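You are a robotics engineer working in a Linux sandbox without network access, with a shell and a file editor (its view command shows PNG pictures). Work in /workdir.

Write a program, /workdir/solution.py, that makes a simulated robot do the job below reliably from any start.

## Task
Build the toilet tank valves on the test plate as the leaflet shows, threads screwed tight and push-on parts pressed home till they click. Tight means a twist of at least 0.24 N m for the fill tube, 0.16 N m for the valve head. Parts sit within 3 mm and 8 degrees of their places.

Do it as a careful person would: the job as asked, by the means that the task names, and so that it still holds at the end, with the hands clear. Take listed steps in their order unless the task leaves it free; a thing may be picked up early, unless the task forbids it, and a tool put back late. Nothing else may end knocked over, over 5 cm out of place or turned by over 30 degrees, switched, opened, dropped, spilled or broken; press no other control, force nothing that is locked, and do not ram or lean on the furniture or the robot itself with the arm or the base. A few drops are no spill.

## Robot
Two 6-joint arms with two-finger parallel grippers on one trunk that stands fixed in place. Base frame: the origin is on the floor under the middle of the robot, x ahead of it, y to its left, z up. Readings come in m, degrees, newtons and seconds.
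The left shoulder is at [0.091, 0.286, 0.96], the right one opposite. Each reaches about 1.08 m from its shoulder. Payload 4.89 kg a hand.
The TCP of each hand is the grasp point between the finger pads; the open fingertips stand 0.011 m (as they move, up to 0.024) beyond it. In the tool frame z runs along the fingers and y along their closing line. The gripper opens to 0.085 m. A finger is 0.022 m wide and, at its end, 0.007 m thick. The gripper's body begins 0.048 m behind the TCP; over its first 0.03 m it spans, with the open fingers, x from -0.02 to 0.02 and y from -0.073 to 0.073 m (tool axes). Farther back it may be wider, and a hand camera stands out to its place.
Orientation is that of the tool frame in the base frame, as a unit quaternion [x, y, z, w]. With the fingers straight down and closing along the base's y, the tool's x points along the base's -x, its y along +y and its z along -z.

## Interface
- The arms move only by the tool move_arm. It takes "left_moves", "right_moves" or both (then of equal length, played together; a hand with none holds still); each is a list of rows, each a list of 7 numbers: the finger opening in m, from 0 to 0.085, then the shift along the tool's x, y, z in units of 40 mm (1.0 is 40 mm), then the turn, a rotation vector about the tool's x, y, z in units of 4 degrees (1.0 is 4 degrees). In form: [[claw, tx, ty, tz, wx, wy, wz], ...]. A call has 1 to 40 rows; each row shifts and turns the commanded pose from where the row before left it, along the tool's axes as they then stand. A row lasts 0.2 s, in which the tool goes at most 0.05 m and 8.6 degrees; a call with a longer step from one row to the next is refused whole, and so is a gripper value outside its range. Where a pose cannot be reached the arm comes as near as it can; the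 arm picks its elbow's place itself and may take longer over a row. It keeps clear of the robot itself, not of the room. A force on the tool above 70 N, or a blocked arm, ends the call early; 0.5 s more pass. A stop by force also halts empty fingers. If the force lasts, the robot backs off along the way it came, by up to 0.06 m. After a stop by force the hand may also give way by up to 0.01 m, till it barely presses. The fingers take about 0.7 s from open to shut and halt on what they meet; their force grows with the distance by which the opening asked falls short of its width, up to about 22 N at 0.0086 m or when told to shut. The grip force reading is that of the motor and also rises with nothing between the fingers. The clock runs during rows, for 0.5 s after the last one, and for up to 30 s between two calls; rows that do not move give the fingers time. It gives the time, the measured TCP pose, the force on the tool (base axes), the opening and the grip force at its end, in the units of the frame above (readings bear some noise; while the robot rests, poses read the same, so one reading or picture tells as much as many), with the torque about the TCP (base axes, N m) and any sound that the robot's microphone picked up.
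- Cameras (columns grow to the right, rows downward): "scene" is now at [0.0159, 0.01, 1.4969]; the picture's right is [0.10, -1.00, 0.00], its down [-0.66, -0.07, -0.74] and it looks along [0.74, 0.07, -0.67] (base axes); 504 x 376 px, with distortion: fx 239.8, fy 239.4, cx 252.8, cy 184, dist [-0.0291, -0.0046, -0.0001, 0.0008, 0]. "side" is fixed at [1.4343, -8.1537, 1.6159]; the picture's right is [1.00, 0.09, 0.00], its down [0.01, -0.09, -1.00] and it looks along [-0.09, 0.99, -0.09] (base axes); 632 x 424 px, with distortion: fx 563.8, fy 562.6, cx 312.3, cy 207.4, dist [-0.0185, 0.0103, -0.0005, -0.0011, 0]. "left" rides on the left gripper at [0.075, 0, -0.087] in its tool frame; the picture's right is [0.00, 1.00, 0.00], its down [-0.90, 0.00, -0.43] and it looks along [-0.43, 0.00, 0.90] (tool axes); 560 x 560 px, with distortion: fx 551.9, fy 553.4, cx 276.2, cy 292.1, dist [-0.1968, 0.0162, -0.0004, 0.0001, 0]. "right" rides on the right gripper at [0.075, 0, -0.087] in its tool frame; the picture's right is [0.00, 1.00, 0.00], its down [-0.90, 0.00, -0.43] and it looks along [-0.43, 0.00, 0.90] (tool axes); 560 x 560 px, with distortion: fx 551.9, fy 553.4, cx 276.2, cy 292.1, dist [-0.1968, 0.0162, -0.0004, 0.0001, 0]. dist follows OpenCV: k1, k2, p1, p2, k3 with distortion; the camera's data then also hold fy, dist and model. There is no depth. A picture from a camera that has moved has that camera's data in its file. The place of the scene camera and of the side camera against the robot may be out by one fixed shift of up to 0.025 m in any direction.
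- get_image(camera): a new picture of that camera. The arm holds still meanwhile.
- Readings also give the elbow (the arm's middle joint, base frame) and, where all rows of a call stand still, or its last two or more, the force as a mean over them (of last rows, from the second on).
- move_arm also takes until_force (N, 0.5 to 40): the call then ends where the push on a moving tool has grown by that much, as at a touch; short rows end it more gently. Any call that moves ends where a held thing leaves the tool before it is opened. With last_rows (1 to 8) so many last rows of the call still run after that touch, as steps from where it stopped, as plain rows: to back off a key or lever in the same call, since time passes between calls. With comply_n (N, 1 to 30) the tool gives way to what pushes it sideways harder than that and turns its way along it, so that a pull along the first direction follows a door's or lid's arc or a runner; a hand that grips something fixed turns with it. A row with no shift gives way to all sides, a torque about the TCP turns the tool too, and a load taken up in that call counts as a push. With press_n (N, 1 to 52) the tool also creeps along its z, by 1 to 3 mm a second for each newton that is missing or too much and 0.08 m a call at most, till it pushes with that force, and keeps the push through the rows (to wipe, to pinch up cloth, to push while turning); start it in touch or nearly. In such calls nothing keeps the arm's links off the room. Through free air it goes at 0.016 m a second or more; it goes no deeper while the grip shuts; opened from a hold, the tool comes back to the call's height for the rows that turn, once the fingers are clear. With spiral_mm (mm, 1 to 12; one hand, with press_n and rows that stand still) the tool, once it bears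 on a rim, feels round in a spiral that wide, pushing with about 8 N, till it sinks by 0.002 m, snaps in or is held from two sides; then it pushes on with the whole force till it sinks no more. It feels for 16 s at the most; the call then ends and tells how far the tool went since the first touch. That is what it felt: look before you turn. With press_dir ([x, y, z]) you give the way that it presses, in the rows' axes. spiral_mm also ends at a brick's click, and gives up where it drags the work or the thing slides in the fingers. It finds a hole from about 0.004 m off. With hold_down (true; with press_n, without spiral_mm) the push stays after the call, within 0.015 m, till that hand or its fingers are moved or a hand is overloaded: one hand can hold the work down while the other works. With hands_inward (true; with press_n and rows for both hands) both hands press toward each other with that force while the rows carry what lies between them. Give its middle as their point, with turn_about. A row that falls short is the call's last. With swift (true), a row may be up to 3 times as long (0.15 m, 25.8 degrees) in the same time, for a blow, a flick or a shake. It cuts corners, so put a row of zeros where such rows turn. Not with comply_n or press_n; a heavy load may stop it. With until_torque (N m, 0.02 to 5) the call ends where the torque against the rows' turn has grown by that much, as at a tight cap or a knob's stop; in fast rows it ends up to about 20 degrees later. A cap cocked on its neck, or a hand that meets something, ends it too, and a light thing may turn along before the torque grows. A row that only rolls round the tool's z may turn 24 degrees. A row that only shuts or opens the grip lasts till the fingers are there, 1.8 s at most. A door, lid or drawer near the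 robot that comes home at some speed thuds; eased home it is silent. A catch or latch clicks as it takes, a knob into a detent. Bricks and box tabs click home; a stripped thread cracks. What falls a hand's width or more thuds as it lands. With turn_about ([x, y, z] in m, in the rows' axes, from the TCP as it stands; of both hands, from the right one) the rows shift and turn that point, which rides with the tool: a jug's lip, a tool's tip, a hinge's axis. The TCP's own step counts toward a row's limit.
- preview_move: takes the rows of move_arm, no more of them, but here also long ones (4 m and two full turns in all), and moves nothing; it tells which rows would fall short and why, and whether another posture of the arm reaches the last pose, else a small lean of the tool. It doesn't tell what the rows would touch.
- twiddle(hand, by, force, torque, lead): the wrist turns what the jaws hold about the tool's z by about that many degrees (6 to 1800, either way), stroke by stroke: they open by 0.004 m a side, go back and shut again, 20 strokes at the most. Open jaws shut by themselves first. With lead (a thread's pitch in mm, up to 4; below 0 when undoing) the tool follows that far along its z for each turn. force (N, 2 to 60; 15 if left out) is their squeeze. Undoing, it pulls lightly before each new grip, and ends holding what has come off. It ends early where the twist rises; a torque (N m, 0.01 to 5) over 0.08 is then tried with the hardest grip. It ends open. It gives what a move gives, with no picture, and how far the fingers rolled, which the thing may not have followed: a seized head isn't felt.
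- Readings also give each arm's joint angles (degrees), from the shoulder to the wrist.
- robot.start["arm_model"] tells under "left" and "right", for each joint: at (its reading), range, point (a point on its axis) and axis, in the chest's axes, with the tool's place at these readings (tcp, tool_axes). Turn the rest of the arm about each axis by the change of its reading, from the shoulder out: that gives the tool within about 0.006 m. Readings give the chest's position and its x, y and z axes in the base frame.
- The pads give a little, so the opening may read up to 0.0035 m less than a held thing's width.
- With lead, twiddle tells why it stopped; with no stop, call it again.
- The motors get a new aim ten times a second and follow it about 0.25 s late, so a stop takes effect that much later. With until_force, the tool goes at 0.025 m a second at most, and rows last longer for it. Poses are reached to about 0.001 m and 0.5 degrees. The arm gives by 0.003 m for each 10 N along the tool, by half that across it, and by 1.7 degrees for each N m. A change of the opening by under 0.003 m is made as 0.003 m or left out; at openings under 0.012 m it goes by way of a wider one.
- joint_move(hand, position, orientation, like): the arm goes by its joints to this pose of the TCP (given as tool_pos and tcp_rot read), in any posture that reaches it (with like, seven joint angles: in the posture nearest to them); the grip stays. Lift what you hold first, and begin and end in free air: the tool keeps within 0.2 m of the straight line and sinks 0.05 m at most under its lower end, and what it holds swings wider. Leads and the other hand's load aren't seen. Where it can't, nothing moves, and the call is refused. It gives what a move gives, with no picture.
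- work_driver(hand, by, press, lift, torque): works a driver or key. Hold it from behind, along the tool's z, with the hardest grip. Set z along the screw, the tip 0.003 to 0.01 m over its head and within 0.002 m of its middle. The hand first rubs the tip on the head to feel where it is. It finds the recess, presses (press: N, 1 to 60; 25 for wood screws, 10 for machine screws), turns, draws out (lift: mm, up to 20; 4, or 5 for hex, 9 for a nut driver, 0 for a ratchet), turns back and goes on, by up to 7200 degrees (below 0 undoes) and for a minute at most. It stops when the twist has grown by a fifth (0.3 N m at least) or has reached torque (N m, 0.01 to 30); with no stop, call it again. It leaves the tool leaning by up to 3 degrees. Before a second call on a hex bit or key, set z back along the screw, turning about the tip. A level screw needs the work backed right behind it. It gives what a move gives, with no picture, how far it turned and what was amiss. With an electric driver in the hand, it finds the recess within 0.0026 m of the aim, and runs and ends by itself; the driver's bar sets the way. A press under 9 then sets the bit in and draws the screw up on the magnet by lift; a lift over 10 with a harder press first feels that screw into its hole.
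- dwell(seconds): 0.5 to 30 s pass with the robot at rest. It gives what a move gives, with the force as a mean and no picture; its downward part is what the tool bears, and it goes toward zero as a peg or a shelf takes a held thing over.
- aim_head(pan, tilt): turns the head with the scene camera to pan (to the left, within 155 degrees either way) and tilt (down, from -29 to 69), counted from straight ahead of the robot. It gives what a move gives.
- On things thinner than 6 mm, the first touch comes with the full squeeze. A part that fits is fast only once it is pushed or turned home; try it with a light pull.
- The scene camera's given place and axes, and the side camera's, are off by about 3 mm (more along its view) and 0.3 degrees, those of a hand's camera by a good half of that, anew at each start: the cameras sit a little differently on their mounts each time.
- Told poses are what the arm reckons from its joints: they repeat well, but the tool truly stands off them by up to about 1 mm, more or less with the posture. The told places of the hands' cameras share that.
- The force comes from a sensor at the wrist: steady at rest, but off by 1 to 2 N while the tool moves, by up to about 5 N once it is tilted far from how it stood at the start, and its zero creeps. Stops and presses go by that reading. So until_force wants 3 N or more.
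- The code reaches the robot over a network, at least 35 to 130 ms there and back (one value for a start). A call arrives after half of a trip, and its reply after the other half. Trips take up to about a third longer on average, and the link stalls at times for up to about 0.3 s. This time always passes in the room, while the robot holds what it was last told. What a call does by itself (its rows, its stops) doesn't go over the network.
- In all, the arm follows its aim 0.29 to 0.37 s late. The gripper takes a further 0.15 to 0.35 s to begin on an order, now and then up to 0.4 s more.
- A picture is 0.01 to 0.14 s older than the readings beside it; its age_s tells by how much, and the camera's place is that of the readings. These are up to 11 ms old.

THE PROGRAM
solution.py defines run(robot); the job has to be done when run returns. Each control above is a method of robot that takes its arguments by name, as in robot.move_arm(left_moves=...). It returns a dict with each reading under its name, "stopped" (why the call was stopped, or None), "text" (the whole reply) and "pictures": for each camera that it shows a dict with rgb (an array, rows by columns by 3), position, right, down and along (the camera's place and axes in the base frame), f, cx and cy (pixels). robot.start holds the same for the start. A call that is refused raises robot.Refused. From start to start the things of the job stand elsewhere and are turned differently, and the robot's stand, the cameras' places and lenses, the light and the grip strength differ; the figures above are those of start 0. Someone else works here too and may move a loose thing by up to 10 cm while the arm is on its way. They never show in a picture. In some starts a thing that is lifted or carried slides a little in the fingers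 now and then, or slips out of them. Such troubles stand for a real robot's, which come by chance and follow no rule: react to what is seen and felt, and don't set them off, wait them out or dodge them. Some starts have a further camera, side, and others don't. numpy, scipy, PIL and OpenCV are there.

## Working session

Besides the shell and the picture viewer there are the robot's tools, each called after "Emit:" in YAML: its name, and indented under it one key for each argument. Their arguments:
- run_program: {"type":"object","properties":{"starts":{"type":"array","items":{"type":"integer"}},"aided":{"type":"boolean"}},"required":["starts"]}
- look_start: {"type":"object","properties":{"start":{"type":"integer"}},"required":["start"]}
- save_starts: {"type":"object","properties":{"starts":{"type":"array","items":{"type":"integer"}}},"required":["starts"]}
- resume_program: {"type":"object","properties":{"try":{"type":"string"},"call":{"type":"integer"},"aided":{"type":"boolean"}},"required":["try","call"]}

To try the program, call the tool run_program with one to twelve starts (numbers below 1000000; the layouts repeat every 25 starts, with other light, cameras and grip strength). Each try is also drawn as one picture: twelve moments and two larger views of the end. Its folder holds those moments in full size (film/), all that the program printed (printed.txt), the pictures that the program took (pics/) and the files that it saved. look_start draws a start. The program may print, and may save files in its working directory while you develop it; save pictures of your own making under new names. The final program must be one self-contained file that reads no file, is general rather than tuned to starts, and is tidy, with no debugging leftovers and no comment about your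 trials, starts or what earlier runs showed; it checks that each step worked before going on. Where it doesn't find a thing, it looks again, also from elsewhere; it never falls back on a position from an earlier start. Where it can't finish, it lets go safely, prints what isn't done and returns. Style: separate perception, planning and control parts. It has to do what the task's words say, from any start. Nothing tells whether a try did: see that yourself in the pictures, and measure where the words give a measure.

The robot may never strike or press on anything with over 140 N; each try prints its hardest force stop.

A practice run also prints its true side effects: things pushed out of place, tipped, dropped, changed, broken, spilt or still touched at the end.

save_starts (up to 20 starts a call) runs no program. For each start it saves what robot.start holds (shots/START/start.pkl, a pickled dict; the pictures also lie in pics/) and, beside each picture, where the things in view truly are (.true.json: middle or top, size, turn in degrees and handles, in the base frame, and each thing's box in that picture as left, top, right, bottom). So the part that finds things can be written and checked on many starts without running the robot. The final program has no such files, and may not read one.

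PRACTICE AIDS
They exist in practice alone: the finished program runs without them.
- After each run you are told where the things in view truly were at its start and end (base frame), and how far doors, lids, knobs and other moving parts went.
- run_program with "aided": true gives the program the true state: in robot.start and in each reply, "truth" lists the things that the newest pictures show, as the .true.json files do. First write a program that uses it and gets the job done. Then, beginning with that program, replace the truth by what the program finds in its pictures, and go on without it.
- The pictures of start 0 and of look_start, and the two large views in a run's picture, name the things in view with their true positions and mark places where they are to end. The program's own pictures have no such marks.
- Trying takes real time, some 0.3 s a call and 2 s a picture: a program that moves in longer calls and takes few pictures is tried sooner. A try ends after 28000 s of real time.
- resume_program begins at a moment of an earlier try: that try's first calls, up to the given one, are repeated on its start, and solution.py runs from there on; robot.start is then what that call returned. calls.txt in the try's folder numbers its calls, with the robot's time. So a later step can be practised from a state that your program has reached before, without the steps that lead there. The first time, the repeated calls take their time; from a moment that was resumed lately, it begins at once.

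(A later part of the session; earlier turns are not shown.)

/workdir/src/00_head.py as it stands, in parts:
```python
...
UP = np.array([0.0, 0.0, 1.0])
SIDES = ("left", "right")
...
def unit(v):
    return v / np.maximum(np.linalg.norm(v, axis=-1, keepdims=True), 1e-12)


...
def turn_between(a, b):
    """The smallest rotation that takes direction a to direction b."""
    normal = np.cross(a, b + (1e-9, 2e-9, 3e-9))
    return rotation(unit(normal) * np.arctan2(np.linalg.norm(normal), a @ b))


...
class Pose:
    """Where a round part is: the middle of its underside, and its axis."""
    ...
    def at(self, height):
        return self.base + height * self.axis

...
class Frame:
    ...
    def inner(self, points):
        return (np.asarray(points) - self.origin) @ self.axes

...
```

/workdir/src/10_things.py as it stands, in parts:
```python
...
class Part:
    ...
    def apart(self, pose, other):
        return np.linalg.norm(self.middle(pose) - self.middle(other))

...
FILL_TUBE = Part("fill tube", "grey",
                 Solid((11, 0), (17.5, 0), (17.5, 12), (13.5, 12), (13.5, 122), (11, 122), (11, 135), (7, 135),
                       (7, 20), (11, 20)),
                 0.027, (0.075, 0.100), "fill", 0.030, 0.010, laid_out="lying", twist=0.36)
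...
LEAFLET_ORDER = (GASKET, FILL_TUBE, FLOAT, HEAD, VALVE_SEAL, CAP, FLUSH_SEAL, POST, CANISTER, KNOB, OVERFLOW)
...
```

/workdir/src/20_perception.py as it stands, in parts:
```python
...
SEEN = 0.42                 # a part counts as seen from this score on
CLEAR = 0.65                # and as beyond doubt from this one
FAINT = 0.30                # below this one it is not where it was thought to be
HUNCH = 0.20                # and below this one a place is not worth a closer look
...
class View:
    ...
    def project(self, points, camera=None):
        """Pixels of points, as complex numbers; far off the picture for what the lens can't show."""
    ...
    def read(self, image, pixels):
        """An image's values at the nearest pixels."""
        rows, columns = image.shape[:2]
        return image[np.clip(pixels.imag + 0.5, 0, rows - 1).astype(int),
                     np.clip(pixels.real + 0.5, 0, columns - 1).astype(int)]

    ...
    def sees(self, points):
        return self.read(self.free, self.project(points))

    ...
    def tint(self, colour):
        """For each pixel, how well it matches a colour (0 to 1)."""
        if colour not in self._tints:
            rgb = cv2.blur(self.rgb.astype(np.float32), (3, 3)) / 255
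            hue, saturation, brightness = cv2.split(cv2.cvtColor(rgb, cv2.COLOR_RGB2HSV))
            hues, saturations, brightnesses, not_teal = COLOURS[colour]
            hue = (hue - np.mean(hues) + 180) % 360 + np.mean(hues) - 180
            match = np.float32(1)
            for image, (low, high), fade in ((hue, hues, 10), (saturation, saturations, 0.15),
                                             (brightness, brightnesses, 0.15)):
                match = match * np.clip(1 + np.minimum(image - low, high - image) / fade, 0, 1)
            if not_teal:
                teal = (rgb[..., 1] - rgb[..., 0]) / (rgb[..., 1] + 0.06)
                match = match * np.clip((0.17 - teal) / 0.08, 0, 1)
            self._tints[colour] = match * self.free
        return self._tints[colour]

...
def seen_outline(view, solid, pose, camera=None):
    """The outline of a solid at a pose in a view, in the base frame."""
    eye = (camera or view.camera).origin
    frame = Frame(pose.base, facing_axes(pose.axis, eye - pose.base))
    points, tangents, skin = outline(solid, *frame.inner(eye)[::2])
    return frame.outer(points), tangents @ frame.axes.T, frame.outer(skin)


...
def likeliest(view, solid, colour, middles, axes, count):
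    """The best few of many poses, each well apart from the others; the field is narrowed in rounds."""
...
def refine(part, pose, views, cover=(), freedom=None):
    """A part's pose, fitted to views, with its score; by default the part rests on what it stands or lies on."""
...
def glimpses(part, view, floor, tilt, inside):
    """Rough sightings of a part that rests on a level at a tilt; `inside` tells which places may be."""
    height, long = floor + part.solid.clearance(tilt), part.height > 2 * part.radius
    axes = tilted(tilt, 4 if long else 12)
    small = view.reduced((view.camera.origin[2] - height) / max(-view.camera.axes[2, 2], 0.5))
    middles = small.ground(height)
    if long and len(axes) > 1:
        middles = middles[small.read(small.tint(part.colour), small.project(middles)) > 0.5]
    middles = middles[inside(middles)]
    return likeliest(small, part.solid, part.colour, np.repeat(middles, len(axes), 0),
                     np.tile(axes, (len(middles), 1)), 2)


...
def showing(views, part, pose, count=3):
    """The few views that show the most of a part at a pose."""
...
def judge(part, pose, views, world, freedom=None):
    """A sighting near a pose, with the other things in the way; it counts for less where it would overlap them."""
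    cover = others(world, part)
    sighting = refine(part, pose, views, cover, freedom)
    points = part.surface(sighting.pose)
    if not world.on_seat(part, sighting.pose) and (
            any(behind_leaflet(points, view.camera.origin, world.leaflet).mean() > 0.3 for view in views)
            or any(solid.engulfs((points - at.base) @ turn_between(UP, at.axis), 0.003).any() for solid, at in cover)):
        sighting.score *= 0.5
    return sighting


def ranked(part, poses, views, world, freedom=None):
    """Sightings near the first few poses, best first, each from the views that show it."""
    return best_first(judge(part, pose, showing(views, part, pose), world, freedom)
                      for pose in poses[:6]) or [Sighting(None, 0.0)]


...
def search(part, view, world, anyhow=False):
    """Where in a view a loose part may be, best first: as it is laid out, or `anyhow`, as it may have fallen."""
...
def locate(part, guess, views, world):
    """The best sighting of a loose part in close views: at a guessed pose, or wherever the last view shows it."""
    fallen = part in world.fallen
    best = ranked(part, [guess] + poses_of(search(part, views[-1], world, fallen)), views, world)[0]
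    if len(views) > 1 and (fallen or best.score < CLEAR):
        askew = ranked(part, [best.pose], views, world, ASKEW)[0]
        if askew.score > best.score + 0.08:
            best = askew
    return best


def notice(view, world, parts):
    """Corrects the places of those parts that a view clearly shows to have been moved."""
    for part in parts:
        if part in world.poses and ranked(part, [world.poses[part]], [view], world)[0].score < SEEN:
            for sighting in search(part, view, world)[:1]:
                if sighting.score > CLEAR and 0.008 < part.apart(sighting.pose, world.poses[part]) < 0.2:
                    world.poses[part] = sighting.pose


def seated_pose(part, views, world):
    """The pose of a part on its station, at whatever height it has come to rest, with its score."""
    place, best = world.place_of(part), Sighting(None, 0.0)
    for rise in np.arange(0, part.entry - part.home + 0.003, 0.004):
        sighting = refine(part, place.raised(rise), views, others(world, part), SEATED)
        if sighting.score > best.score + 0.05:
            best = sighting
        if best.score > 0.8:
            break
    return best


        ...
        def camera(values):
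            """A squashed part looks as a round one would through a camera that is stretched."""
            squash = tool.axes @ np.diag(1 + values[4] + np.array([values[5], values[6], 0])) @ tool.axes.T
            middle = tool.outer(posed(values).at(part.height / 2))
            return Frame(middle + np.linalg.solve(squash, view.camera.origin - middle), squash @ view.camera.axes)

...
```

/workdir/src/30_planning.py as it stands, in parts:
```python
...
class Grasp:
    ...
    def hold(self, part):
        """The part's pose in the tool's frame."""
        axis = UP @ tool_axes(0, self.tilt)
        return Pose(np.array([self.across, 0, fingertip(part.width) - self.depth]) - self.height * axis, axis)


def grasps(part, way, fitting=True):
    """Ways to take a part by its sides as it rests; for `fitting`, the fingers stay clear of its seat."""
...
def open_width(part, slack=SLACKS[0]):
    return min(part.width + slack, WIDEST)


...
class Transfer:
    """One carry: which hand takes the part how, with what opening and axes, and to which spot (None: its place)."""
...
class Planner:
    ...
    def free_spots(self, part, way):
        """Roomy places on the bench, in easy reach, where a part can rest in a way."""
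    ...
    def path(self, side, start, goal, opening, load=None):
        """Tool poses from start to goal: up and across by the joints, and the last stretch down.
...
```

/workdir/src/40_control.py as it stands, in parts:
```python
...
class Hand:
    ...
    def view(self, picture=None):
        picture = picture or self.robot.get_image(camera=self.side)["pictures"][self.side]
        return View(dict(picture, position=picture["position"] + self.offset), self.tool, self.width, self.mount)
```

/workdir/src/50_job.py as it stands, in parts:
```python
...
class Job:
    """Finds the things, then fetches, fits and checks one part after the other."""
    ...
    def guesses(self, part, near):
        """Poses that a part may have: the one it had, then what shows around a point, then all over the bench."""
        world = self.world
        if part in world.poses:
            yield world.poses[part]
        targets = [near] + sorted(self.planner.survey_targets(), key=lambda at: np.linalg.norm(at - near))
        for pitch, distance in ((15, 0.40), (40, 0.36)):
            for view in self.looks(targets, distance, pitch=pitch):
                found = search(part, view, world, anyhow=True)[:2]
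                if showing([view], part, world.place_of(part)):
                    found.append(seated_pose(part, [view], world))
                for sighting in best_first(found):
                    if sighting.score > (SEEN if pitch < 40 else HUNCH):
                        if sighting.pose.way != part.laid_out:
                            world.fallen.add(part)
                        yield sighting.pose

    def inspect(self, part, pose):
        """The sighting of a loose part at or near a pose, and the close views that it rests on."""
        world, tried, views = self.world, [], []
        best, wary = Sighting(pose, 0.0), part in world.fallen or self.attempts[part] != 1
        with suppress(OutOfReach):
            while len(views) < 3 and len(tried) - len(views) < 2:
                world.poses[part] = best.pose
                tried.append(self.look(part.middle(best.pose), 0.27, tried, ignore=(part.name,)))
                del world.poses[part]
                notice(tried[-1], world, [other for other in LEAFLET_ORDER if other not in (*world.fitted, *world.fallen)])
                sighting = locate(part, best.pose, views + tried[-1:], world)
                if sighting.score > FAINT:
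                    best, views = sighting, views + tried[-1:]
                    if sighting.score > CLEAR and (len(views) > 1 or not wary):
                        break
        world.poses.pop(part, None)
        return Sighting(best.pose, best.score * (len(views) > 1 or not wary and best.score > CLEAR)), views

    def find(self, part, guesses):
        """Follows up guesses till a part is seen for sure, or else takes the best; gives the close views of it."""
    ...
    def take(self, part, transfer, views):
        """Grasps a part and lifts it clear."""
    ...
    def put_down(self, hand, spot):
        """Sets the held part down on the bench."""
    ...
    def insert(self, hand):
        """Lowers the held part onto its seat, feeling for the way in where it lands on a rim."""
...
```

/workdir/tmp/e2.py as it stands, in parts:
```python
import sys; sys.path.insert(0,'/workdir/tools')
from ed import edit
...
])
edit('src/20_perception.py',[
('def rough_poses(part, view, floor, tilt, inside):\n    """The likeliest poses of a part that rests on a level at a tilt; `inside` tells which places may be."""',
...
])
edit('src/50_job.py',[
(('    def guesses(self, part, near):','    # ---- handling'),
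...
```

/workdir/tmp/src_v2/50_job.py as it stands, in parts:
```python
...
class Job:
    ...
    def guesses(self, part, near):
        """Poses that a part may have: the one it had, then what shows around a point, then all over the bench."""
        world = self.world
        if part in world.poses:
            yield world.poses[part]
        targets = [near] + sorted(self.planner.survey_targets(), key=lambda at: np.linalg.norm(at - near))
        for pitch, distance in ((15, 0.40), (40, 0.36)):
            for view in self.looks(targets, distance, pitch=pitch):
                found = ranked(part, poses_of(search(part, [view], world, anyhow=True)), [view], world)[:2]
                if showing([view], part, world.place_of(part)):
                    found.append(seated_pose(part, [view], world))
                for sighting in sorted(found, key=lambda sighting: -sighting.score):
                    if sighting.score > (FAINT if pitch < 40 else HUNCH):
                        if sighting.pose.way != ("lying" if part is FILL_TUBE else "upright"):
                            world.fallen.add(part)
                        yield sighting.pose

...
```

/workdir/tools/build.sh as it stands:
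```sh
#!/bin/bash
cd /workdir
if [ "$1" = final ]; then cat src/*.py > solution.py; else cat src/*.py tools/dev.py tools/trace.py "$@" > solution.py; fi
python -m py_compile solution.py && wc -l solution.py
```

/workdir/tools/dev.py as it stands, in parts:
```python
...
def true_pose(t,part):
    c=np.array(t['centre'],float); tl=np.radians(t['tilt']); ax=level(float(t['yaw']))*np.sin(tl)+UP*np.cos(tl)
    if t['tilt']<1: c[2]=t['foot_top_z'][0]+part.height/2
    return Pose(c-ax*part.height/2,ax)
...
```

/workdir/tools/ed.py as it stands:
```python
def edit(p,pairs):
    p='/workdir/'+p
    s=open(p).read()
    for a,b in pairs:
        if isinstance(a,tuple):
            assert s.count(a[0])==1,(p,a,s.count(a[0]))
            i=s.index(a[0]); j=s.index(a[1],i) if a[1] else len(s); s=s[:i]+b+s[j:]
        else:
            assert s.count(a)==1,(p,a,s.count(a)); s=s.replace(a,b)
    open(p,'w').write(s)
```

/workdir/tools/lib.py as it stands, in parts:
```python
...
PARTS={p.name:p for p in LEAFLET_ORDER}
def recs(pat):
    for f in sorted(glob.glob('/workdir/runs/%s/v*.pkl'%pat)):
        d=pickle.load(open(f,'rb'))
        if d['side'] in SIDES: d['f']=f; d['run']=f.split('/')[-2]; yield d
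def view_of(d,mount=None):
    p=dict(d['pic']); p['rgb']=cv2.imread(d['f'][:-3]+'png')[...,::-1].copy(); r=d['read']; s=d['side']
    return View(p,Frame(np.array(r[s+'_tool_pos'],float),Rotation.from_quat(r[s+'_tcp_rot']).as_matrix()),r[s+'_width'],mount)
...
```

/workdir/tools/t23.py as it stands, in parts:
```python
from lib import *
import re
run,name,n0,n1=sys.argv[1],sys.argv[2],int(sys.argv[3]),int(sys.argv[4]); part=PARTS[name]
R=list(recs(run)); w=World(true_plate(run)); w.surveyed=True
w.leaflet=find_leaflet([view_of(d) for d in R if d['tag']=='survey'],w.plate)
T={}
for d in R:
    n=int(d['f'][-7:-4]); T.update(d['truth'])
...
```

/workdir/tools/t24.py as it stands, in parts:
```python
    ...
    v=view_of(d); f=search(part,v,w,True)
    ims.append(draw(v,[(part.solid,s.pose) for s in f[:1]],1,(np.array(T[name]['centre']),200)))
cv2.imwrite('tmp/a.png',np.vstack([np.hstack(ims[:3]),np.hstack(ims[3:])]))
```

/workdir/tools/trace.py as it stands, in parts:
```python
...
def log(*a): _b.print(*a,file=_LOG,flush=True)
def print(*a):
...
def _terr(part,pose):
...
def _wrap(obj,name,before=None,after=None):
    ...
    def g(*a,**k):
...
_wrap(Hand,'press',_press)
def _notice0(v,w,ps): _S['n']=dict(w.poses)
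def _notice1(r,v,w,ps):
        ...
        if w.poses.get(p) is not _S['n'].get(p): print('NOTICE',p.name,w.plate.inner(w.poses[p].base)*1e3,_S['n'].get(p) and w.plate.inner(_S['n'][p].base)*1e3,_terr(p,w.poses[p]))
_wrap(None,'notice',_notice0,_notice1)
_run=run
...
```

View /workdir/tmp/a.png

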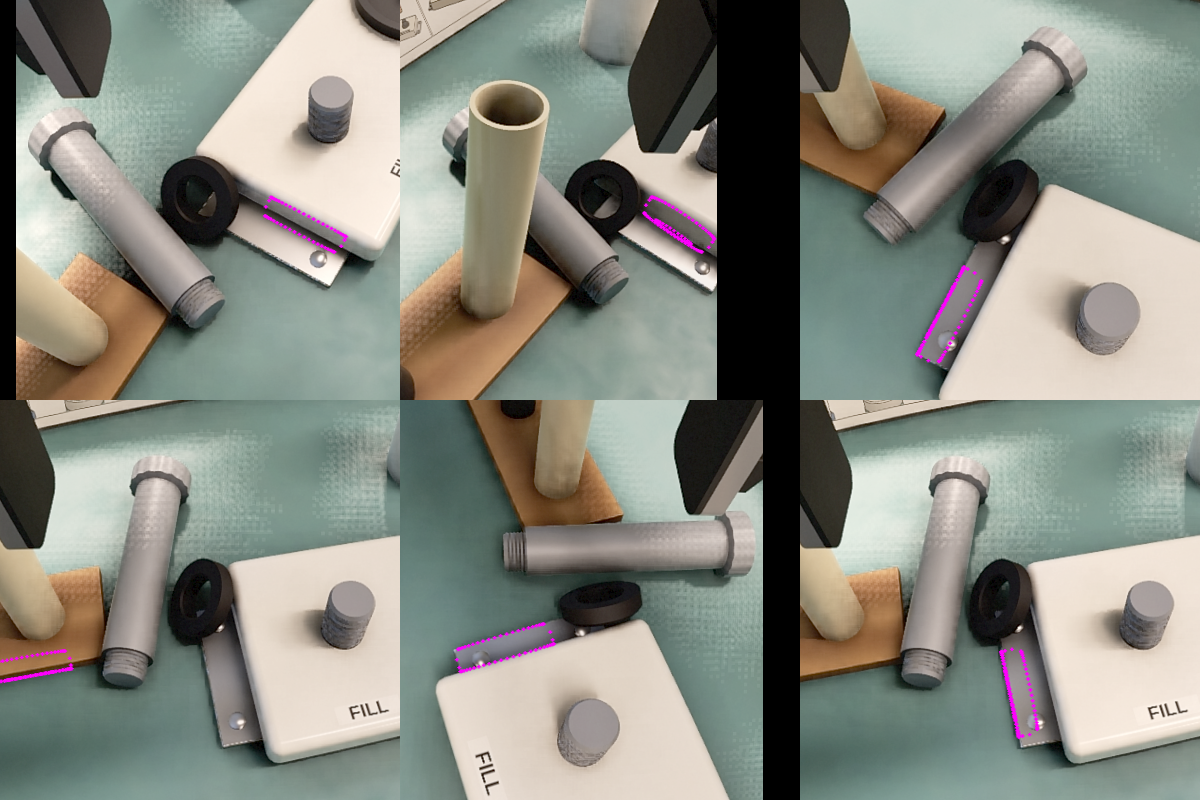

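```bash
cd /workdir; cat > tools/t25.py <<'E'
from lib import *
import collections
res=collections.defaultdict(list)
for d in recs('01[69]_*'):
    if not d['tag'].startswith(('close','hover','survey','fitted')): continue
    v=None
    for name in ('shank gasket','guide post'):
        t=d['truth'].get(name)
        if t is None or t['tilt']>1: continue
        if d['tag']!='survey' and not d['tag'].endswith(name): continue
        p=PARTS[name]; v=v or view_of(d); pose=true_pose(t,p)
        if not showing([v],p,pose): continue
        a=refine(p,pose,[v])
        if a.score<0.45: continue
        sk=seen_outline(v,p.solid,a.pose)[2]; px=v.project(sk[v.sees(sk)])
        b=cv2.blur(v.rgb.astype(np.float32),(3,3)).max(-1)/255
        sm=cv2.resize(b,None,fx=1/8,fy=1/8,interpolation=cv2.INTER_AREA)
        loc=cv2.resize(cv2.blur(cv2.dilate(sm,np.ones((3,3))),(13,13)),b.shape[::-1])
        med=np.median(b[v.free]); x=v.read(b,px)
        res[name,d['tag'][:5]].append((np.percentile(x,70),np.percentile(x/med,70),np.percentile(x/v.read(loc,px),70)))
for k,r in sorted(res.items()):
    r=np.array(r); print(k,len(r),*[np.percentile(r[:,i],[10,50,90,100]) for i in range(3)])
E
OMP_NUM_THREADS=1 python tools/t25.py
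```

```text
('guide post', 'close') 18 [0.02 0.04 0.06 0.29] [0.08 0.1  0.14 0.31] [0.07 0.09 0.13 0.31]
('guide post', 'fitte') 18 [0.05 0.09 0.13 0.22] [0.1  0.15 0.19 0.36] [0.09 0.14 0.18 0.28]
('guide post', 'hover') 18 [0.03 0.04 0.07 0.22] [0.08 0.09 0.17 0.32] [0.07 0.1  0.18 0.31]
('guide post', 'surve') 37 [0.04 0.05 0.09 0.41] [0.12 0.15 0.2  0.83] [0.09 0.12 0.18 0.42]
('shank gasket', 'close') 25 [0.02 0.05 0.1  0.52] [0.07 0.13 0.21 0.76] [0.09 0.16 0.24 0.61]
('shank gasket', 'fitte') 17 [0.03 0.06 0.09 0.14] [0.08 0.13 0.17 0.23] [0.05 0.1  0.13 0.18]
('shank gasket', 'hover') 19 [0.01 0.03 0.07 0.58] [0.03 0.09 0.21 0.92] [0.09 0.2  0.31 0.74]
('shank gasket', 'surve') 32 [0.04 0.09 0.14 0.52] [0.11 0.17 0.33 1.45] [0.11 0.18 0.27 0.54]
```

```bash
cd /workdir; cat > tmp/e3.py <<'E'
import sys; sys.path.insert(0,'/workdir/tools')
from ed import edit
edit('src/20_perception.py',[
('''            self._tints[colour] = match * self.free
''','''            if colour == "black":       # it looks grey only in full sun, so the darker the likelier
                match = match * np.interp(brightness, (0.14, 0.26), (1, 0.62))
            self._tints[colour] = match * self.free
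''')])
E
python tmp/e3.py; OMP_NUM_THREADS=1 python tools/t23.py 018_start8 'shank gasket' 52 90 > tmp/o1.txt &  OMP_NUM_THREADS=1 python tools/t23.py 018_start14 'shank gasket' 53 100 > tmp/o2.txt; wait; cat tmp/o1.txt; cut -c1-50 tmp/o2.txt
```

```text
54 3.6s vis 0.42 e186 t72 | 0.41 e176 t108 | 0.36 e169 t72 true tilt 133
56 2.5s vis 0.43 e6 t90 | 0.38 e2 t131 | 0.36 e98 t69 true tilt 133
58 3.0s vis 0.94 e55 t112 | 0.80 e34 t112 | 0.77 e52 t69 true tilt 133
60 2.5s vis 0.48 e47 t68 | 0.38 e4 t131 | 0.33 e43 t88 true tilt 133
64 2.7s vis 0.46 e24 t0 | 0.36 e19 t180 | 0.34 e63 t0 true tilt 133
66 2.9s vis 0.47 e48 t141 | 0.42 e22 t0 | 0.41 e34 t42 true tilt 133
68 2.2s vis 0.41 e96 t109 | 0.36 e3 t131 | 0.36 e155 t90 true tilt 133
72 2.5s --- 0.31 e263 t23 | 0.30 e266 t180 | 0.29 e263 t152 true tilt 133
74 2.6s --- 0.52 e380 t140 | 0.29 e378 t43 | 0.27 e262 t180 true tilt 133
76 3.9s vis 0.54 e267 t26 | 0.43 e6 t90 | 0.36 e254 t90 true tilt 133
78 2.2s vis 0.30 e2 t132 | 0.30 e97 t114 | 0.28 e110 t110 true tilt 133
80 2.3s vis 0.84 e44 t69 | 0.82 e47 t111 | 0.53 e189 t72 true tilt 133
83 1.9s vis 0.48 e60 t133 | 0.36 e60 t46 | 0.35 e46 t48 true tilt 133
86 1.9s vis 0.33 e57 t138 | 0.32 e59 t69 | 0.18 e21 t90 true tilt 133
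88 1.8s vis 0.46 e107 t116 | 0.34 e2 t132 | 0.25 e102 t69 true tilt 133
90 1.9s vis 0.84 e45 t69 | 0.81 e45 t111 | 0.41 e36 t91 true tilt 133
55 3.1s vis 0.60 e758 t110 | 0.53 e759 t109 | 0.51
57 2.3s vis 0.53 e759 t64 | 0.43 e759 t112 | 0.42 
59 2.4s --- 0.37 e807 t0 | 0.32 e806 t180 | 0.30 e
62 2.0s vis 0.46 e811 t26 | 0.45 e811 t148 | 0.41 
64 1.7s vis 0.53 e761 t115 | 0.51 e759 t67 | 0.47 
66 1.8s vis 0.32 e763 t111 | 0.31 e763 t66 | 0.31 
69 2.3s vis 0.34 e749 t140 | 0.29 e748 t50 | 0.29 
71 2.5s --- 0.52 e754 t138 | 0.46 e779 t77 | 0.41 
73 2.1s vis 0.45 e816 t90 | 0.39 e815 t81 | 0.37 e
75 1.5s vis 0.69 e761 t40 | 0.64 e757 t40 | 0.45 e
77 1.4s vis 0.81 e756 t111 | 0.75 e758 t111 | 0.63
81 1.6s vis 0.60 e752 t41 | 0.43 e758 t136 | 0.32 
83 1.4s vis 0.67 e756 t111 | 0.63 e762 t70 | 0.60 
87 3.0s vis 0.72 e761 t42 | 0.67 e757 t42 | 0.37 e
89 1.8s vis 0.56 e778 t129 | 0.43 e754 t69 | 0.42 
91 1.1s vis 0.58 e762 t110 | 0.56 e758 t69 | 0.51 
95 1.4s vis 0.63 e752 t42 | 0.63 e747 t114 | 0.59 
97 1.6s vis 0.53 e777 t129 | 0.31 e749 t104 | 0.31
99 1.5s vis 0.67 e755 t70 | 0.66 e756 t110 | 0.65 
```

```bash
cd /workdir; sed -i "s/(np.array(T\[name\]\['centre'\]),200)/(part.middle(f[0].pose),100)/; s/for s in f\[:1\]\],1,/for s in f[:1]],2,/" tools/t24.py; python tools/t24.py 018_start14 'shank gasket' 55 71 75 77 87 95
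```

```text
(no output)
```

View /workdir/tmp/a.png

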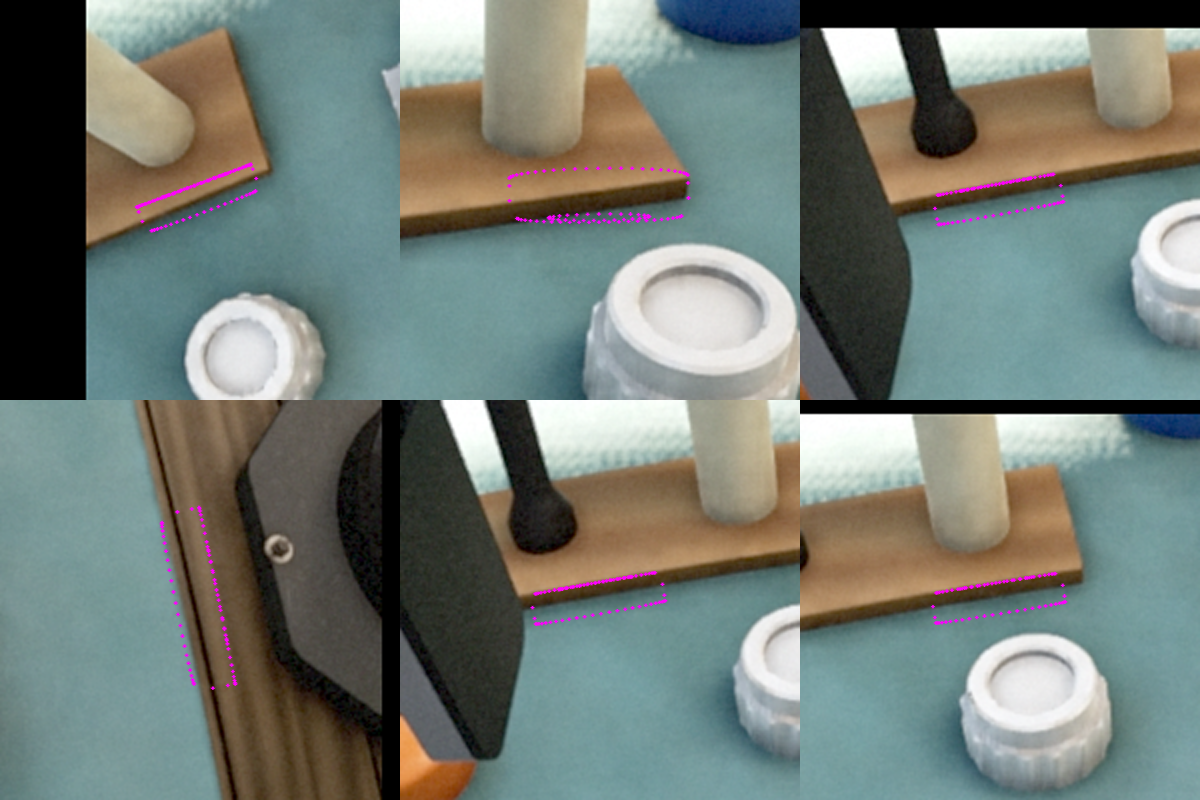

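```bash
cd /workdir; cat > tmp/e4.py <<'E'
import sys; sys.path.insert(0,'/workdir/tools')
from ed import edit
edit('src/20_perception.py',[
('''    return likeliest(small, part.solid, part.colour, np.repeat(middles, len(axes), 0),
                     np.tile(axes, (len(middles), 1)), 2)
''','''    edge_on = abs(unit(middles - view.camera.origin) @ axes.T) < 0.35
    where, how = np.nonzero(~(edge_on & (part.height < part.radius)))       # a ring would then match any stripe
    return likeliest(small, part.solid, part.colour, middles[where], axes[how], 2)
''')])
E
python tmp/e4.py; OMP_NUM_THREADS=1 python tools/t23.py 018_start8 'shank gasket' 52 90 > tmp/o1.txt &  OMP_NUM_THREADS=1 python tools/t23.py 018_start14 'shank gasket' 53 100 > tmp/o2.txt; wait; cut -c1-50 tmp/o1.txt; cut -c1-30 tmp/o2.txt | tr '\n' ';'
```

```text
54 2.8s vis 0.32 e3 t132 | 0.30 e1 t47 | 0.28 e5 t
56 1.9s vis 0.46 e9 t71 | 0.39 e7 t113 | 0.38 e2 t
58 2.4s vis 0.37 e1 t132 | 0.33 e160 t90 | 0.32 e3
60 1.9s vis 0.38 e4 t131 | 0.27 e3 t48 | 0.21 e8 t
64 2.0s vis 0.46 e24 t0 | 0.36 e19 t180 | 0.34 e63
66 2.0s vis 0.42 e22 t0 | 0.41 e6 t128 | 0.38 e5 t
68 1.4s vis 0.41 e8 t72 | 0.36 e3 t131 | 0.36 e155
72 1.7s --- 0.31 e263 t23 | 0.30 e254 t74 | 0.30 e
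74 2.4s --- 0.27 e262 t180 | 0.26 e264 t19 | 0.26 
76 3.3s vis 0.54 e267 t26 | 0.43 e6 t90 | 0.36 e25
78 2.0s vis 0.30 e2 t132 | 0.25 e8 t71 | 0.23 e6 t
80 2.0s vis 0.53 e7 t90 | 0.45 e9 t89 | 0.40 e4 t1
83 2.2s vis 0.34 e4 t90 | 0.34 e2 t120 | 0.32 e5 t
86 2.0s vis 0.18 e21 t90 | 0.16 e21 t90 | 0.16 e73
88 2.0s vis 0.44 e7 t72 | 0.34 e2 t132 | 0.25 e4 t
90 2.0s vis 0.59 e8 t92 | 0.46 e7 t88 | 0.41 e36 t
55 2.4s vis 0.33 e793 t0 | 0.2;57 1.8s vis 0.40 e799 t90 | 0.;59 2.0s --- 0.37 e811 t30 | 0.;62 2.0s vis 0.46 e811 t26 | 0.;64 1.7s vis 0.28 e753 t180 | 0;66 1.9s vis 0.23 e745 t35 | 0.;69 1.8s vis 0.32 e778 t70 | 0.;71 1.9s --- 0.36 e740 t33 | 0.;73 1.6s vis 0.45 e816 t90 | 0.;75 1.2s vis 0.37 e743 t47 | 0.;77 1.0s vis 0.38 e768 t89 | 0.;81 1.2s vis 0.27 e753 t0 | 0.2;83 1.0s vis 0.32 e747 t88 | 0.;87 1.3s vis 0.37 e779 t108 | 0;89 1.1s vis 0.22 e752 t66 | 0.;91 0.9s vis 0.27 e744 t69 | 0.;95 1.2s vis 0.26 e777 t76 | 0.;97 1.0s vis 0.21 e754 t68 | 0.;99 1.0s vis 0.25 e743 t67 | 0.;
```

```bash
cd /workdir; cat > tmp/e5.py <<'E'
import sys; sys.path.insert(0,'/workdir/tools')
from ed import edit
edit('src/20_perception.py',[
(('def notice(view, world, parts):','def seated_pose'),
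'''def notice(view, world):
    """Corrects the places of the loose parts that a view clearly shows to have been moved."""
    for part, pose in list(world.poses.items()):
        if part in world.fitted or part in world.fallen:
            continue
        sighting = ranked(part, [pose], [view], world)[0]
        if sighting.score < CLEAR:
            sighting = next((other for other in search(part, view, world)[:1] if other.score > sighting.score + 0.2),
                            sighting)
        if sighting.score > CLEAR and 0.003 < part.apart(sighting.pose, pose) < 0.2:
            world.poses[part] = sighting.pose


'''),
('turn_between(UP, at.axis), 0.003)','turn_between(UP, at.axis), 0.004)'),
])
edit('src/50_job.py',[
('''                notice(tried[-1], world, [other for other in LEAFLET_ORDER if other not in (*world.fitted, *world.fallen)])
''','''                notice(tried[-1], world)
'''),
('''                found = search(part, view, world, anyhow=True)[:2]
''','''                notice(view, world)
                found = search(part, view, world, anyhow=True)[:2]
'''),
('(SEEN if pitch < 40 else HUNCH)','(FAINT if pitch < 40 else HUNCH)'),
])
edit('tools/trace.py',[
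(('def _notice0','_wrap(None,\'notice\''),'''def _notice0(v,w): _S['n']=dict(w.poses)
def _notice1(r,v,w):
    for p in w.poses:
        if w.poses.get(p) is not _S['n'].get(p): (print if p.apart(w.poses[p],_S['n'][p])>0.008 else log)('NOTICE',p.name,w.plate.inner(w.poses[p].base)*1e3,_S['n'].get(p) and w.plate.inner(_S['n'][p].base)*1e3,_terr(p,w.poses[p]))
''')])
E
python tmp/e5.py
cat > tools/stage_flip.py <<'E'

# ---- staged: parts are first laid on their sides or upside down
_flipped=set(); _carry=Job.carry
def _relay(P,part,way):
    pose=P.world.poses[part]; loose=grasps(part,pose.way,False); holds=[g.hold(part) for g in loose]
    takes=P.takes(part,pose,holds); best=None
    for spot in P.free_spots(part,way):
        puts=P.takes(part,spot,holds)
        for side in SIDES:
            c=takes[side][0]+puts[side][0]+[g.cost for g in loose]; i=int(c.argmin())
            if np.isfinite(c[i]) and (best is None or c[i]<best.cost): best=Transfer(side,loose[i],open_width(part),takes[side][1][i],spot,c[i])
    return best
def _staged(j,part,near):
    if part not in _flipped and part not in (FILL_TUBE,):
        _flipped.add(part)
        for way in ('lying','inverted')[:1 if part.slender else 2]:
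            views=j.find(part,j.guesses(part,near)); t=_relay(j.planner,part,way)
            if t is None: print('STAGE no way to lay',part.name,way); break
            j.put_down(j.take(part,t,views),t.spot); j.world.fallen.add(part); log('STAGED',part.name,way)
        near=j.world.poses.pop(part).base
    return _carry(j,part,near)
Job.carry=_staged
E
tools/build.sh tools/stage_flip.py
```

```text
2104 solution.py
```

Emit:
run_program:
  starts: [3,17]
  aided: true

```text
start 3: the program ran to its end; ended at 470 s after 151 calls; force stops 0; side effects: none; picture: runs/020_start3/film.png
truly, at the start (base frame, m): shank gasket middle [0.699, 0.322, 0.745], turned -113.0 degrees; float cup middle [0.43, 0.48, 0.764], turned -165.0 degrees; valve seal middle [0.381, 0.599, 0.746], turned 70.0 degrees; flush seal middle [0.525, 0.384, 0.745], turned -143.0 degrees; flush canister middle [0.779, 0.112, 0.782], turned 75.0 degrees; fill tube middle [0.545, 0.532, 0.756], turned 19.0 degrees; valve head middle [0.462, 0.632, 0.753], turned 125.0 degrees; valve cap middle [0.714, 0.612, 0.751], turned -27.0 degrees; guide post middle [0.544, 0.686, 0.81], turned -45.0 degrees; stop knob middle [0.949, 0.294, 0.749], turned 130.0 degrees; overflow tube middle [0.594, 0.636, 0.808], turned -45.0 degrees
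truly, at the end (base frame, m): shank gasket middle [0.668, 0.492, 0.771], turned 48.0 degrees; float cup middle [0.636, 0.268, 0.764], turned 50.0 degrees; valve seal middle [0.381, 0.599, 0.746], turned 70.0 degrees; flush seal middle [0.525, 0.384, 0.745], turned -143.0 degrees; flush canister middle [0.779, 0.112, 0.782], turned 75.0 degrees; fill tube middle [0.668, 0.491, 0.843], turned -171.0 degrees; valve head middle [0.462, 0.632, 0.753], turned 125.0 degrees; valve cap middle [0.714, 0.612, 0.751], turned -27.0 degrees; guide post middle [0.544, 0.686, 0.81], turned -45.0 degrees; stop knob middle [0.949, 0.294, 0.749], turned 130.0 degrees; overflow tube middle [0.594, 0.636, 0.808], turned -45.0 degrees
#54 STAGE no way to lay shank gasket inverted
#151 ^^^^^^^^^^^^^^^^^^^^^^^^^^^^^^^^^^^^^^^^^^^^^^^
  File "solution.py", line 2103, in _staged
    return _carry(j,part,near)
  File "solution.py", line 1926, in carry
    views = self.find(part, self.guesses(part, near))
  File "solution.py", line 2040, in g
    r=f(*a,**k)
  File "solution.py", line 1729, in find
    for pose in guesses:
                ^^^^^^^
  File "solution.py", line 1702, in guesses
    for sighting in best_first(found):
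                    ~~~~~~~~~~^^^^^^^
  File "solution.py", line 855, in best_first
    if not any(sighting.pose.matches(other.pose, 0.002) for other in kept):
           ~~~^^^^^^^^^^^^^^^^^^^^^^^^^^^^^^^^^^^^^^^^^^^^^^^^^^^^^^^^^^^^
  File "solution.py", line 855, in <genexpr>
    if not any(sighting.pose.matches(other.pose, 0.002) for other in kept):
               ^^^^^^^^^^^^^^^^^^^^^
AttributeError: 'NoneType' object has no attribute 'matches'

#151 END 470s

start 17: the program ran to its end; ended at 795 s after 231 calls; force stops 0; side effects: none; picture: runs/020_start17/film.png
truly, at the start (base frame, m): shank gasket middle [0.736, -0.159, 0.745], turned -157.0 degrees; float cup middle [0.674, 0.042, 0.764], turned -144.0 degrees; valve seal middle [0.683, 0.233, 0.746], turned 69.0 degrees; flush seal middle [0.831, -0.345, 0.745], turned 18.0 degrees; flush canister middle [0.93, -0.251, 0.782], turned 34.0 degrees; fill tube middle [0.861, 0.389, 0.756], turned 82.0 degrees; valve head middle [0.64, 0.375, 0.753], turned -95.0 degrees; valve cap middle [0.661, 0.132, 0.751], turned 33.0 degrees; guide post middle [0.87, 0.25, 0.81], turned -90.0 degrees; stop knob middle [0.635, -0.359, 0.749], turned 47.0 degrees; overflow tube middle [0.87, 0.18, 0.808], turned -90.0 degrees
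truly, at the end (base frame, m): 
#54 STAGE no way to lay shank gasket inverted
#156 shank gasket: it left the fingers
#231 ^^^^^^^^^^^^^^^^^^^^^^^^^^^^^^^^^^^^^^^^^^^^^^^
  File "solution.py", line 2103, in _staged
    return _carry(j,part,near)
  File "solution.py", line 1926, in carry
    views = self.find(part, self.guesses(part, near))
  File "solution.py", line 2040, in g
    r=f(*a,**k)
  File "solution.py", line 1729, in find
    for pose in guesses:
                ^^^^^^^
  File "solution.py", line 1702, in guesses
    for sighting in best_first(found):
                    ~~~~~~~~~~^^^^^^^
  File "solution.py", line 855, in best_first
    if not any(sighting.pose.matches(other.pose, 0.002) for other in kept):
           ~~~^^^^^^^^^^^^^^^^^^^^^^^^^^^^^^^^^^^^^^^^^^^^^^^^^^^^^^^^^^^^
  File "solution.py", line 855, in <genexpr>
    if not any(sighting.pose.matches(other.pose, 0.002) for other in kept):
               ^^^^^^^^^^^^^^^^^^^^^
AttributeError: 'NoneType' object has no attribute 'matches'

#231 END 794s
```

```bash
cd /workdir; sed -i 's/place, best = world.place_of(part), Sighting(None, 0.0)/place = world.place_of(part)\n    best = Sighting(place, 0.0)/' src/20_perception.py; f(){ grep -v "^  #.*until_force': \(8\|6\)}" $1 | sed 's/array//g; s/  */ /g' | cut -c1-170; }; f runs/020_start3/log.txt | sed -n 6,60p | grep -v "NOTICE"; echo; f runs/020_start17/log.txt | grep -v NOTICE | sed -n 9,70p | grep -v "seated\|locate 0.[0-3]"; grep -c NOTICE runs/020*/log.txt
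```

```text
chart leaflet [202. -52. -26.] rack False
== find shank gasket #33
 locate 0.98 1 (([-97.9, -46.3, -26. ]), ([ 0., 0., 100.])) err [ 0.4 0.2 -1.2] tilt 0
 found 1 views score 0.98 [-97.9 -46.3 -26. ] [ 0. 0. 100.] err [ 0.4 0.2 -1.2] tilt 0
 take right tilt 27 h 4 x 6 d 0 open 57 spot (([-176.7, -123.3, -5. ]), ([-100., 0., 0.])) cost 1.0
 #43 115s r 7 {'until_force': 12} [0.6956, 0.3189, 0.7945] F [0.0, -0.5, -0.1] Tz 0.02 w 0.0377 10.3 
 held 0.65 moved [-0.5 -0. -0.3] 0.0 err [-0.8 0.1 -1. ] tilt 0
 held 0.54 moved [-0.4 0. -0.2] 0.0 err [-0.6 -0.2 -0.7] tilt 90
 #48 128s r 13 {'until_force': 4} [0.6717, 0.2121, 0.7648] F [0.1, -0.8, 0.1] Tz 0.08 w 0.0377 9.4 row 10 (right hand): FORCE 
STAGED shank gasket lying
== find shank gasket #50
 locate 0.69 1 (([-176.5, -122.9, -5.3]), ([-100. , -0.6, -0.9])) err [-0.8 -0.6 -0.2] tilt 90
 locate 0.68 2 (([-175.6, -122.7, -6.6]), ([-100. , -1.8, 0. ])) err [-0.3 0.2 -1.5] tilt 90
 found 2 views score 0.66 [-175.6 -122.7 -6.6] [-100. -1.8 0. ] err [-0.3 0.2 -1.5] tilt 90
STAGE no way to lay shank gasket inverted
== find shank gasket #54
 locate 0.38 1 (([-184. , -116.1, -5. ]), ([98.3, 18.5, -0.1])) err [-1.6 -0.2 0.2] tilt 90
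 locate 0.48 2 (([-178.1, 105.5, -17.3]), ([ 7.6, -12.6, 98.9])) err [-158.3 159.3 -7.6] tilt 90
 locate 0.59 3 (([-175.8, -123.3, -6.7]), ([-100. , -1.7, 0.1])) err [ 0.1 -0.4 -1.6] tilt 90
 seated 0.06 [ 0.2 0.2 22.4] err [-25.1 278.6 32.2] tilt 90
 locate 0.73 1 (([-176. , -123. , -5.9]), ([-100. , -1.3, -0.4])) err [-0.3 -0.3 -0.8] tilt 90
 locate 0.72 2 (([-175.8, -123.4, -7. ]), ([-100. , -1.4, -0. ])) err [ 0.1 -0.4 -1.8] tilt 90
 found 2 views score 0.71 [-175.8 -123.4 -7. ] [-100. -1.4 -0. ] err [ 0.1 -0.4 -1.8] tilt 90
 take left tilt -35 h 4 x -6 d 0 open 57 spot None cost 1.3
 #76 210s l 7 {'until_force': 12} [0.6726, 0.214, 0.7962] F [-0.7, 0.3, 0.8] Tz -0.15 w 0.0372 9.0 
 held 0.64 moved [-0.4 0.1 -0.1] 0.0 err [ 0.2 -0.4 -1.4] tilt 90
 held 0.69 moved [-0.8 0.1 -0.4] 0.1 err [ 0.6 0.1 -2.1] tilt 0
 #82 224s l 18 {'until_force': 4} [0.675, 0.494, 0.8199] F [-1.8, 0.8, -0.3] Tz 0.2 w 0.0395 13.5 row 7 (left hand): FORCE 
 #84 228s l 16 {'until_force': 4} [0.675, 0.4941, 0.7917] F [-1.7, 1.8, 1.4] Tz 0.3 w 0.0403 10.5 row 14 (left hand): FORCE 
 inserted [-0.2 0. -0.5]
 seated 0.73 [0.3 0.2 0.6] err [ 1. -0.4 -0.6] tilt 0
== find fill tube #88
 locate 0.76 1 (([-119.8, 240.6, -4.4]), ([94.4, 32.7, -5. ])) err [-0.3 -0.3 1.4] tilt 92
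 found 1 views score 0.76 [-119.8 240.6 -4.4] [94.4 32.7 -5. ] err [-0.3 -0.3 1.4] tilt 92
 take left tilt 70 h 75 x 0 d 6 open 43 spot None cost 1.4
 #97 253s l 7 {'until_force': 12} [0.5581, 0.5374, 0.8036] F [-2.2, 0.0, -0.3] Tz 0.09 w 0.0268 26.8 
 held 0.78 moved [-0.2 0.1 -0.1] 0.1 err [ 0.1 -0.2 0.8] tilt 92
 held 0.70 moved [0.1 0.2 0.1] 0.0 err [-2. -1.5 -0.3] tilt 0
 #103 267s l 14 {'until_force': 4} [0.6524, 0.4867, 0.8746] F [-1.2, 0.0, 0.9] Tz -0.17 w 0.0268 26.6 row 7 (left hand): FORCE 
SPIRAL fill tube [ 0.5 -0.1 17.5]
 #104 274s l 5 {'press_n': 8, 'spiral_mm': 5} [0.6514, 0.4863, 0.8627] F [0.3, 1.2, 2.7] Tz -0.23 w 0.0268 26.6 row 5 (left hand): it sank and bears again, or is held fro
 #105 275s l 4 {'until_force': 4} [0.6514, 0.4863, 0.8627] F [-0.8, 0.6, 2.7] Tz -0.23 w 0.0268 26.8 row 3 (left hand): FORCE 
 inserted [ 0.7 -0. 5.9]
 #111 341s l 0 {'by': 720, 'force': 20, 'torque': 0.36, 'lead': 2} [0.6667, 0.4908, 0.8986] F [-0.4, 0.4, 0.8] Tz 0.0 w 0.0403 0.1 ['fingers rolled: 720.0', 'strokes: 6']
 #112 380s l 0 {'by': 720, 'force': 20, 'torque': 0.36, 'lead': 2} [0.6678, 0.4919, 0.897] F [-0.6, 0.7, 0.4] Tz 0.0 w 0.0395 0.0 the twist at the wrist rose to the torqu
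 seated 0.56 [ 0.1 0. -0. ] err [ 0.9 0.5 -0.4] tilt 0
== find float cup #115
 locate 0.89 1 (([-176.8, 254.7, -26. ]), ([ -0., -0., 100.])) err [ 0.7 -0.7 -0.9] tilt 0
 found 1 views score 0.89 [-176.8 254.7 -26. ] [ -0. -0. 100.] err [ 0.7 -0.7 -0.9] tilt 0
 take left tilt -40 h 36 x 0 d 12 open 72 spot (([-143. , -137. , 2.9]), ([-100., 0., 0.])) cost 0.7
 #124 403s l 7 {'until_force': 12} [0.4344, 0.4821, 0.8121] F [-1.3, 1.7, 0.3] Tz 0.29 w 0.058 27.1 
 held 0.96 moved [0.5 0.2 0. ] 0.0 err [ 0.4 -1. -0.4] tilt 0
 held 0.83 moved [0.4 0.2 0.3] 0.2 err [-0.3 -0.4 -1.3] tilt 90
 #129 417s l 13 {'until_force': 4} [0.6893, 0.2268, 0.774] F [-0.7, 1.2, 2.0] Tz -0.22 w 0.058 26.2 row 11 (left hand): FORCE 
STAGED float cup lying

== find shank gasket #34
 locate 0.95 1 (([-84.3, -88.6, -26. ]), ([ -0., -0., 100.])) err [ 0.2 0.5 -1.5] tilt 0
 found 1 views score 0.95 [-84.3 -88.6 -26. ] [ -0. -0. 100.] err [ 0.2 0.5 -1.5] tilt 0
 take right tilt -13 h 3 x -4 d 0 open 57 spot (([-175.4, -120. , -5. ]), ([-100., 0., 0.])) cost 0.5
 #43 129s r 7 {'until_force': 12} [0.738, -0.1581, 0.7949] F [-0.1, -0.1, -1.2] Tz -0.02 w 0.0367 14.1 
 held 0.55 moved [-0.1 -0. -0. ] 0.0 err [ 1.4 0.9 -1.4] tilt 0
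 held 0.53 moved [ 0.5 -0. 0.4] 0.1 err [1.3 0.3 0.6] tilt 90
 #48 144s r 13 {'until_force': 4} [0.6187, -0.1908, 0.7634] F [-0.9, -1.0, 4.3] Tz 0.06 w 0.0367 13.9 row 10 (right hand): FORCE 
STAGED shank gasket lying
== find shank gasket #50
 locate 0.63 1 (([-176.9, -118.3, -5.6]), ([-100. , -1.3, -0.3])) err [-0.1 0.6 -0.8] tilt 90
 locate 0.67 2 (([-177. , -118.4, -5.6]), ([-100. , -1.4, -0.4])) err [-0.2 0.6 -0.8] tilt 90
 found 2 views score 0.67 [-177. -118.4 -5.6] [-100. -1.4 -0.4] err [-0.2 0.6 -0.8] tilt 90
STAGE no way to lay shank gasket inverted
== find shank gasket #54
 locate 0.45 1 (([ -5.7, -96.2, 7.8]), ([35.5, 4.3, 93.4])) err [177.4 23.2 17. ] tilt 90
 locate 0.50 1 (([ -6.5, -97.2, 7.2]), ([34. , 25.7, 90.5])) err [176.5 23.1 16.3] tilt 90
 locate 0.48 2 (([ 0.2, -100.3, -0. ]), ([ 0., 0., 100.])) err [181.6 18.9 9.5] tilt 90
 locate 0.60 3 (([-183.6, -118.4, -5.9]), ([99.7, -4.8, -5.2])) err [ 2.5 0.4 -1.3] tilt 90
 locate 0.46 1 (([ -4.4, -101. , 5.8]), ([47. , 0.2, 88.3])) err [179.3 18.2 14.7] tilt 90
 locate 0.47 2 (([ -4. , -101.2, 6. ]), ([47.4, -0.1, 88.1])) err [179.6 17.9 14.9] tilt 90
 locate 0.41 3 (([ -4. , -101.2, 6. ]), ([48.1, -0.5, 87.7])) err [179.6 17.9 14.9] tilt 90
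 locate 0.43 2 (([ -1.2, -96.3, 6.8]), ([ 27.3, -45.4, 84.8])) err [181.5 20.8 15.6] tilt 90
 locate 0.46 1 (([ -5.5, -100.5, 8.1]), ([49.5, 2.6, 86.8])) err [178.3 18.8 17. ] tilt 90
 locate 0.42 2 (([ -4.5, -100.7, 7.8]), ([49.4, 2.3, 86.9])) err [179.2 18.6 16.7] tilt 90
 locate 0.44 3 (([ -4.3, -100.6, 8.2]), ([52. , 2.8, 85.4])) err [179.6 18.7 17. ] tilt 90
 locate 0.43 1 (([ -4.8, -99.6, 6.7]), ([ 45.4, -10.4, 88.5])) err [178.8 19.1 15.6] tilt 90
 locate 0.76 1 (([-176.9, -118.4, -5.7]), ([-100. , -1.7, -0.7])) err [-0. 0.6 -0.8] tilt 90
 locate 0.75 2 (([-176.7, -118.7, -6.4]), ([-100. , -0.1, 0.3])) err [ 0.2 0.4 -1.5] tilt 90
 found 2 views score 0.75 [-176.7 -118.7 -6.4] [-100. -0.1 0.3] err [ 0.2 0.4 -1.5] tilt 90
 take left tilt -13 h 3 x -4 d 0 open 57 spot None cost 0.6
 #148 509s l 7 {'until_force': 12} [0.6182, -0.1899, 0.7922] F [-1.2, -1.2, -0.2] Tz 0.21 w 0.0364 11.9 
 held 0.60 moved [-0.4 0. -0.2] 0.0 err [-0. 0.8 -1.5] tilt 90
 held 0.70 moved [-0.7 -0.1 -0.4] 0.1 err [ 0.3 1. -3. ] tilt 1
 #154 522s l 18 {'until_force': 4} [0.8219, 0.0244, 0.822] F [0.2, 0.8, 0.0] Tz 0.0 w 0.0364 12.0 row 7 (left hand): FORCE 
 #156 526s l 16 {'until_force': 4} [0.8218, 0.0248, 0.7998] F [-0.2, 0.2, 0.0] Tz 0.01 w 0.0367 0.6 row 11 (left hand): FORCE 
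shank gasket: it left the fingers
== find shank gasket #158
 locate 0.89 1 (([ 1. , 94.4, -0. ]), ([ -0., -0., 100.])) err [ 1.4 0.6 -1.5] tilt 0
runs/020_start17/log.txt:3
runs/020_start3/log.txt:0
```

```bash
cd /workdir; cat > tmp/e6.py <<'E'
import sys; sys.path.insert(0,'/workdir/tools')
from ed import edit
edit('src/20_perception.py',[
('''    if len(views) > 1 and (fallen or best.score < CLEAR):
''','''    if fallen and not part.reversible:
        best = ranked(part, [best.pose, Pose(best.pose.at(part.height), -best.pose.axis)], views, world)[0]
    if len(views) > 1 and (fallen or best.score < CLEAR):
''')])
edit('tools/stage_flip.py',[("loose=grasps(part,pose.way,False)","loose=grasps(part,'inverted' if way=='inverted' else pose.way,False)")])
E
python tmp/e6.py; tools/build.sh tools/stage_flip.py
```

```text
2107 solution.py
```

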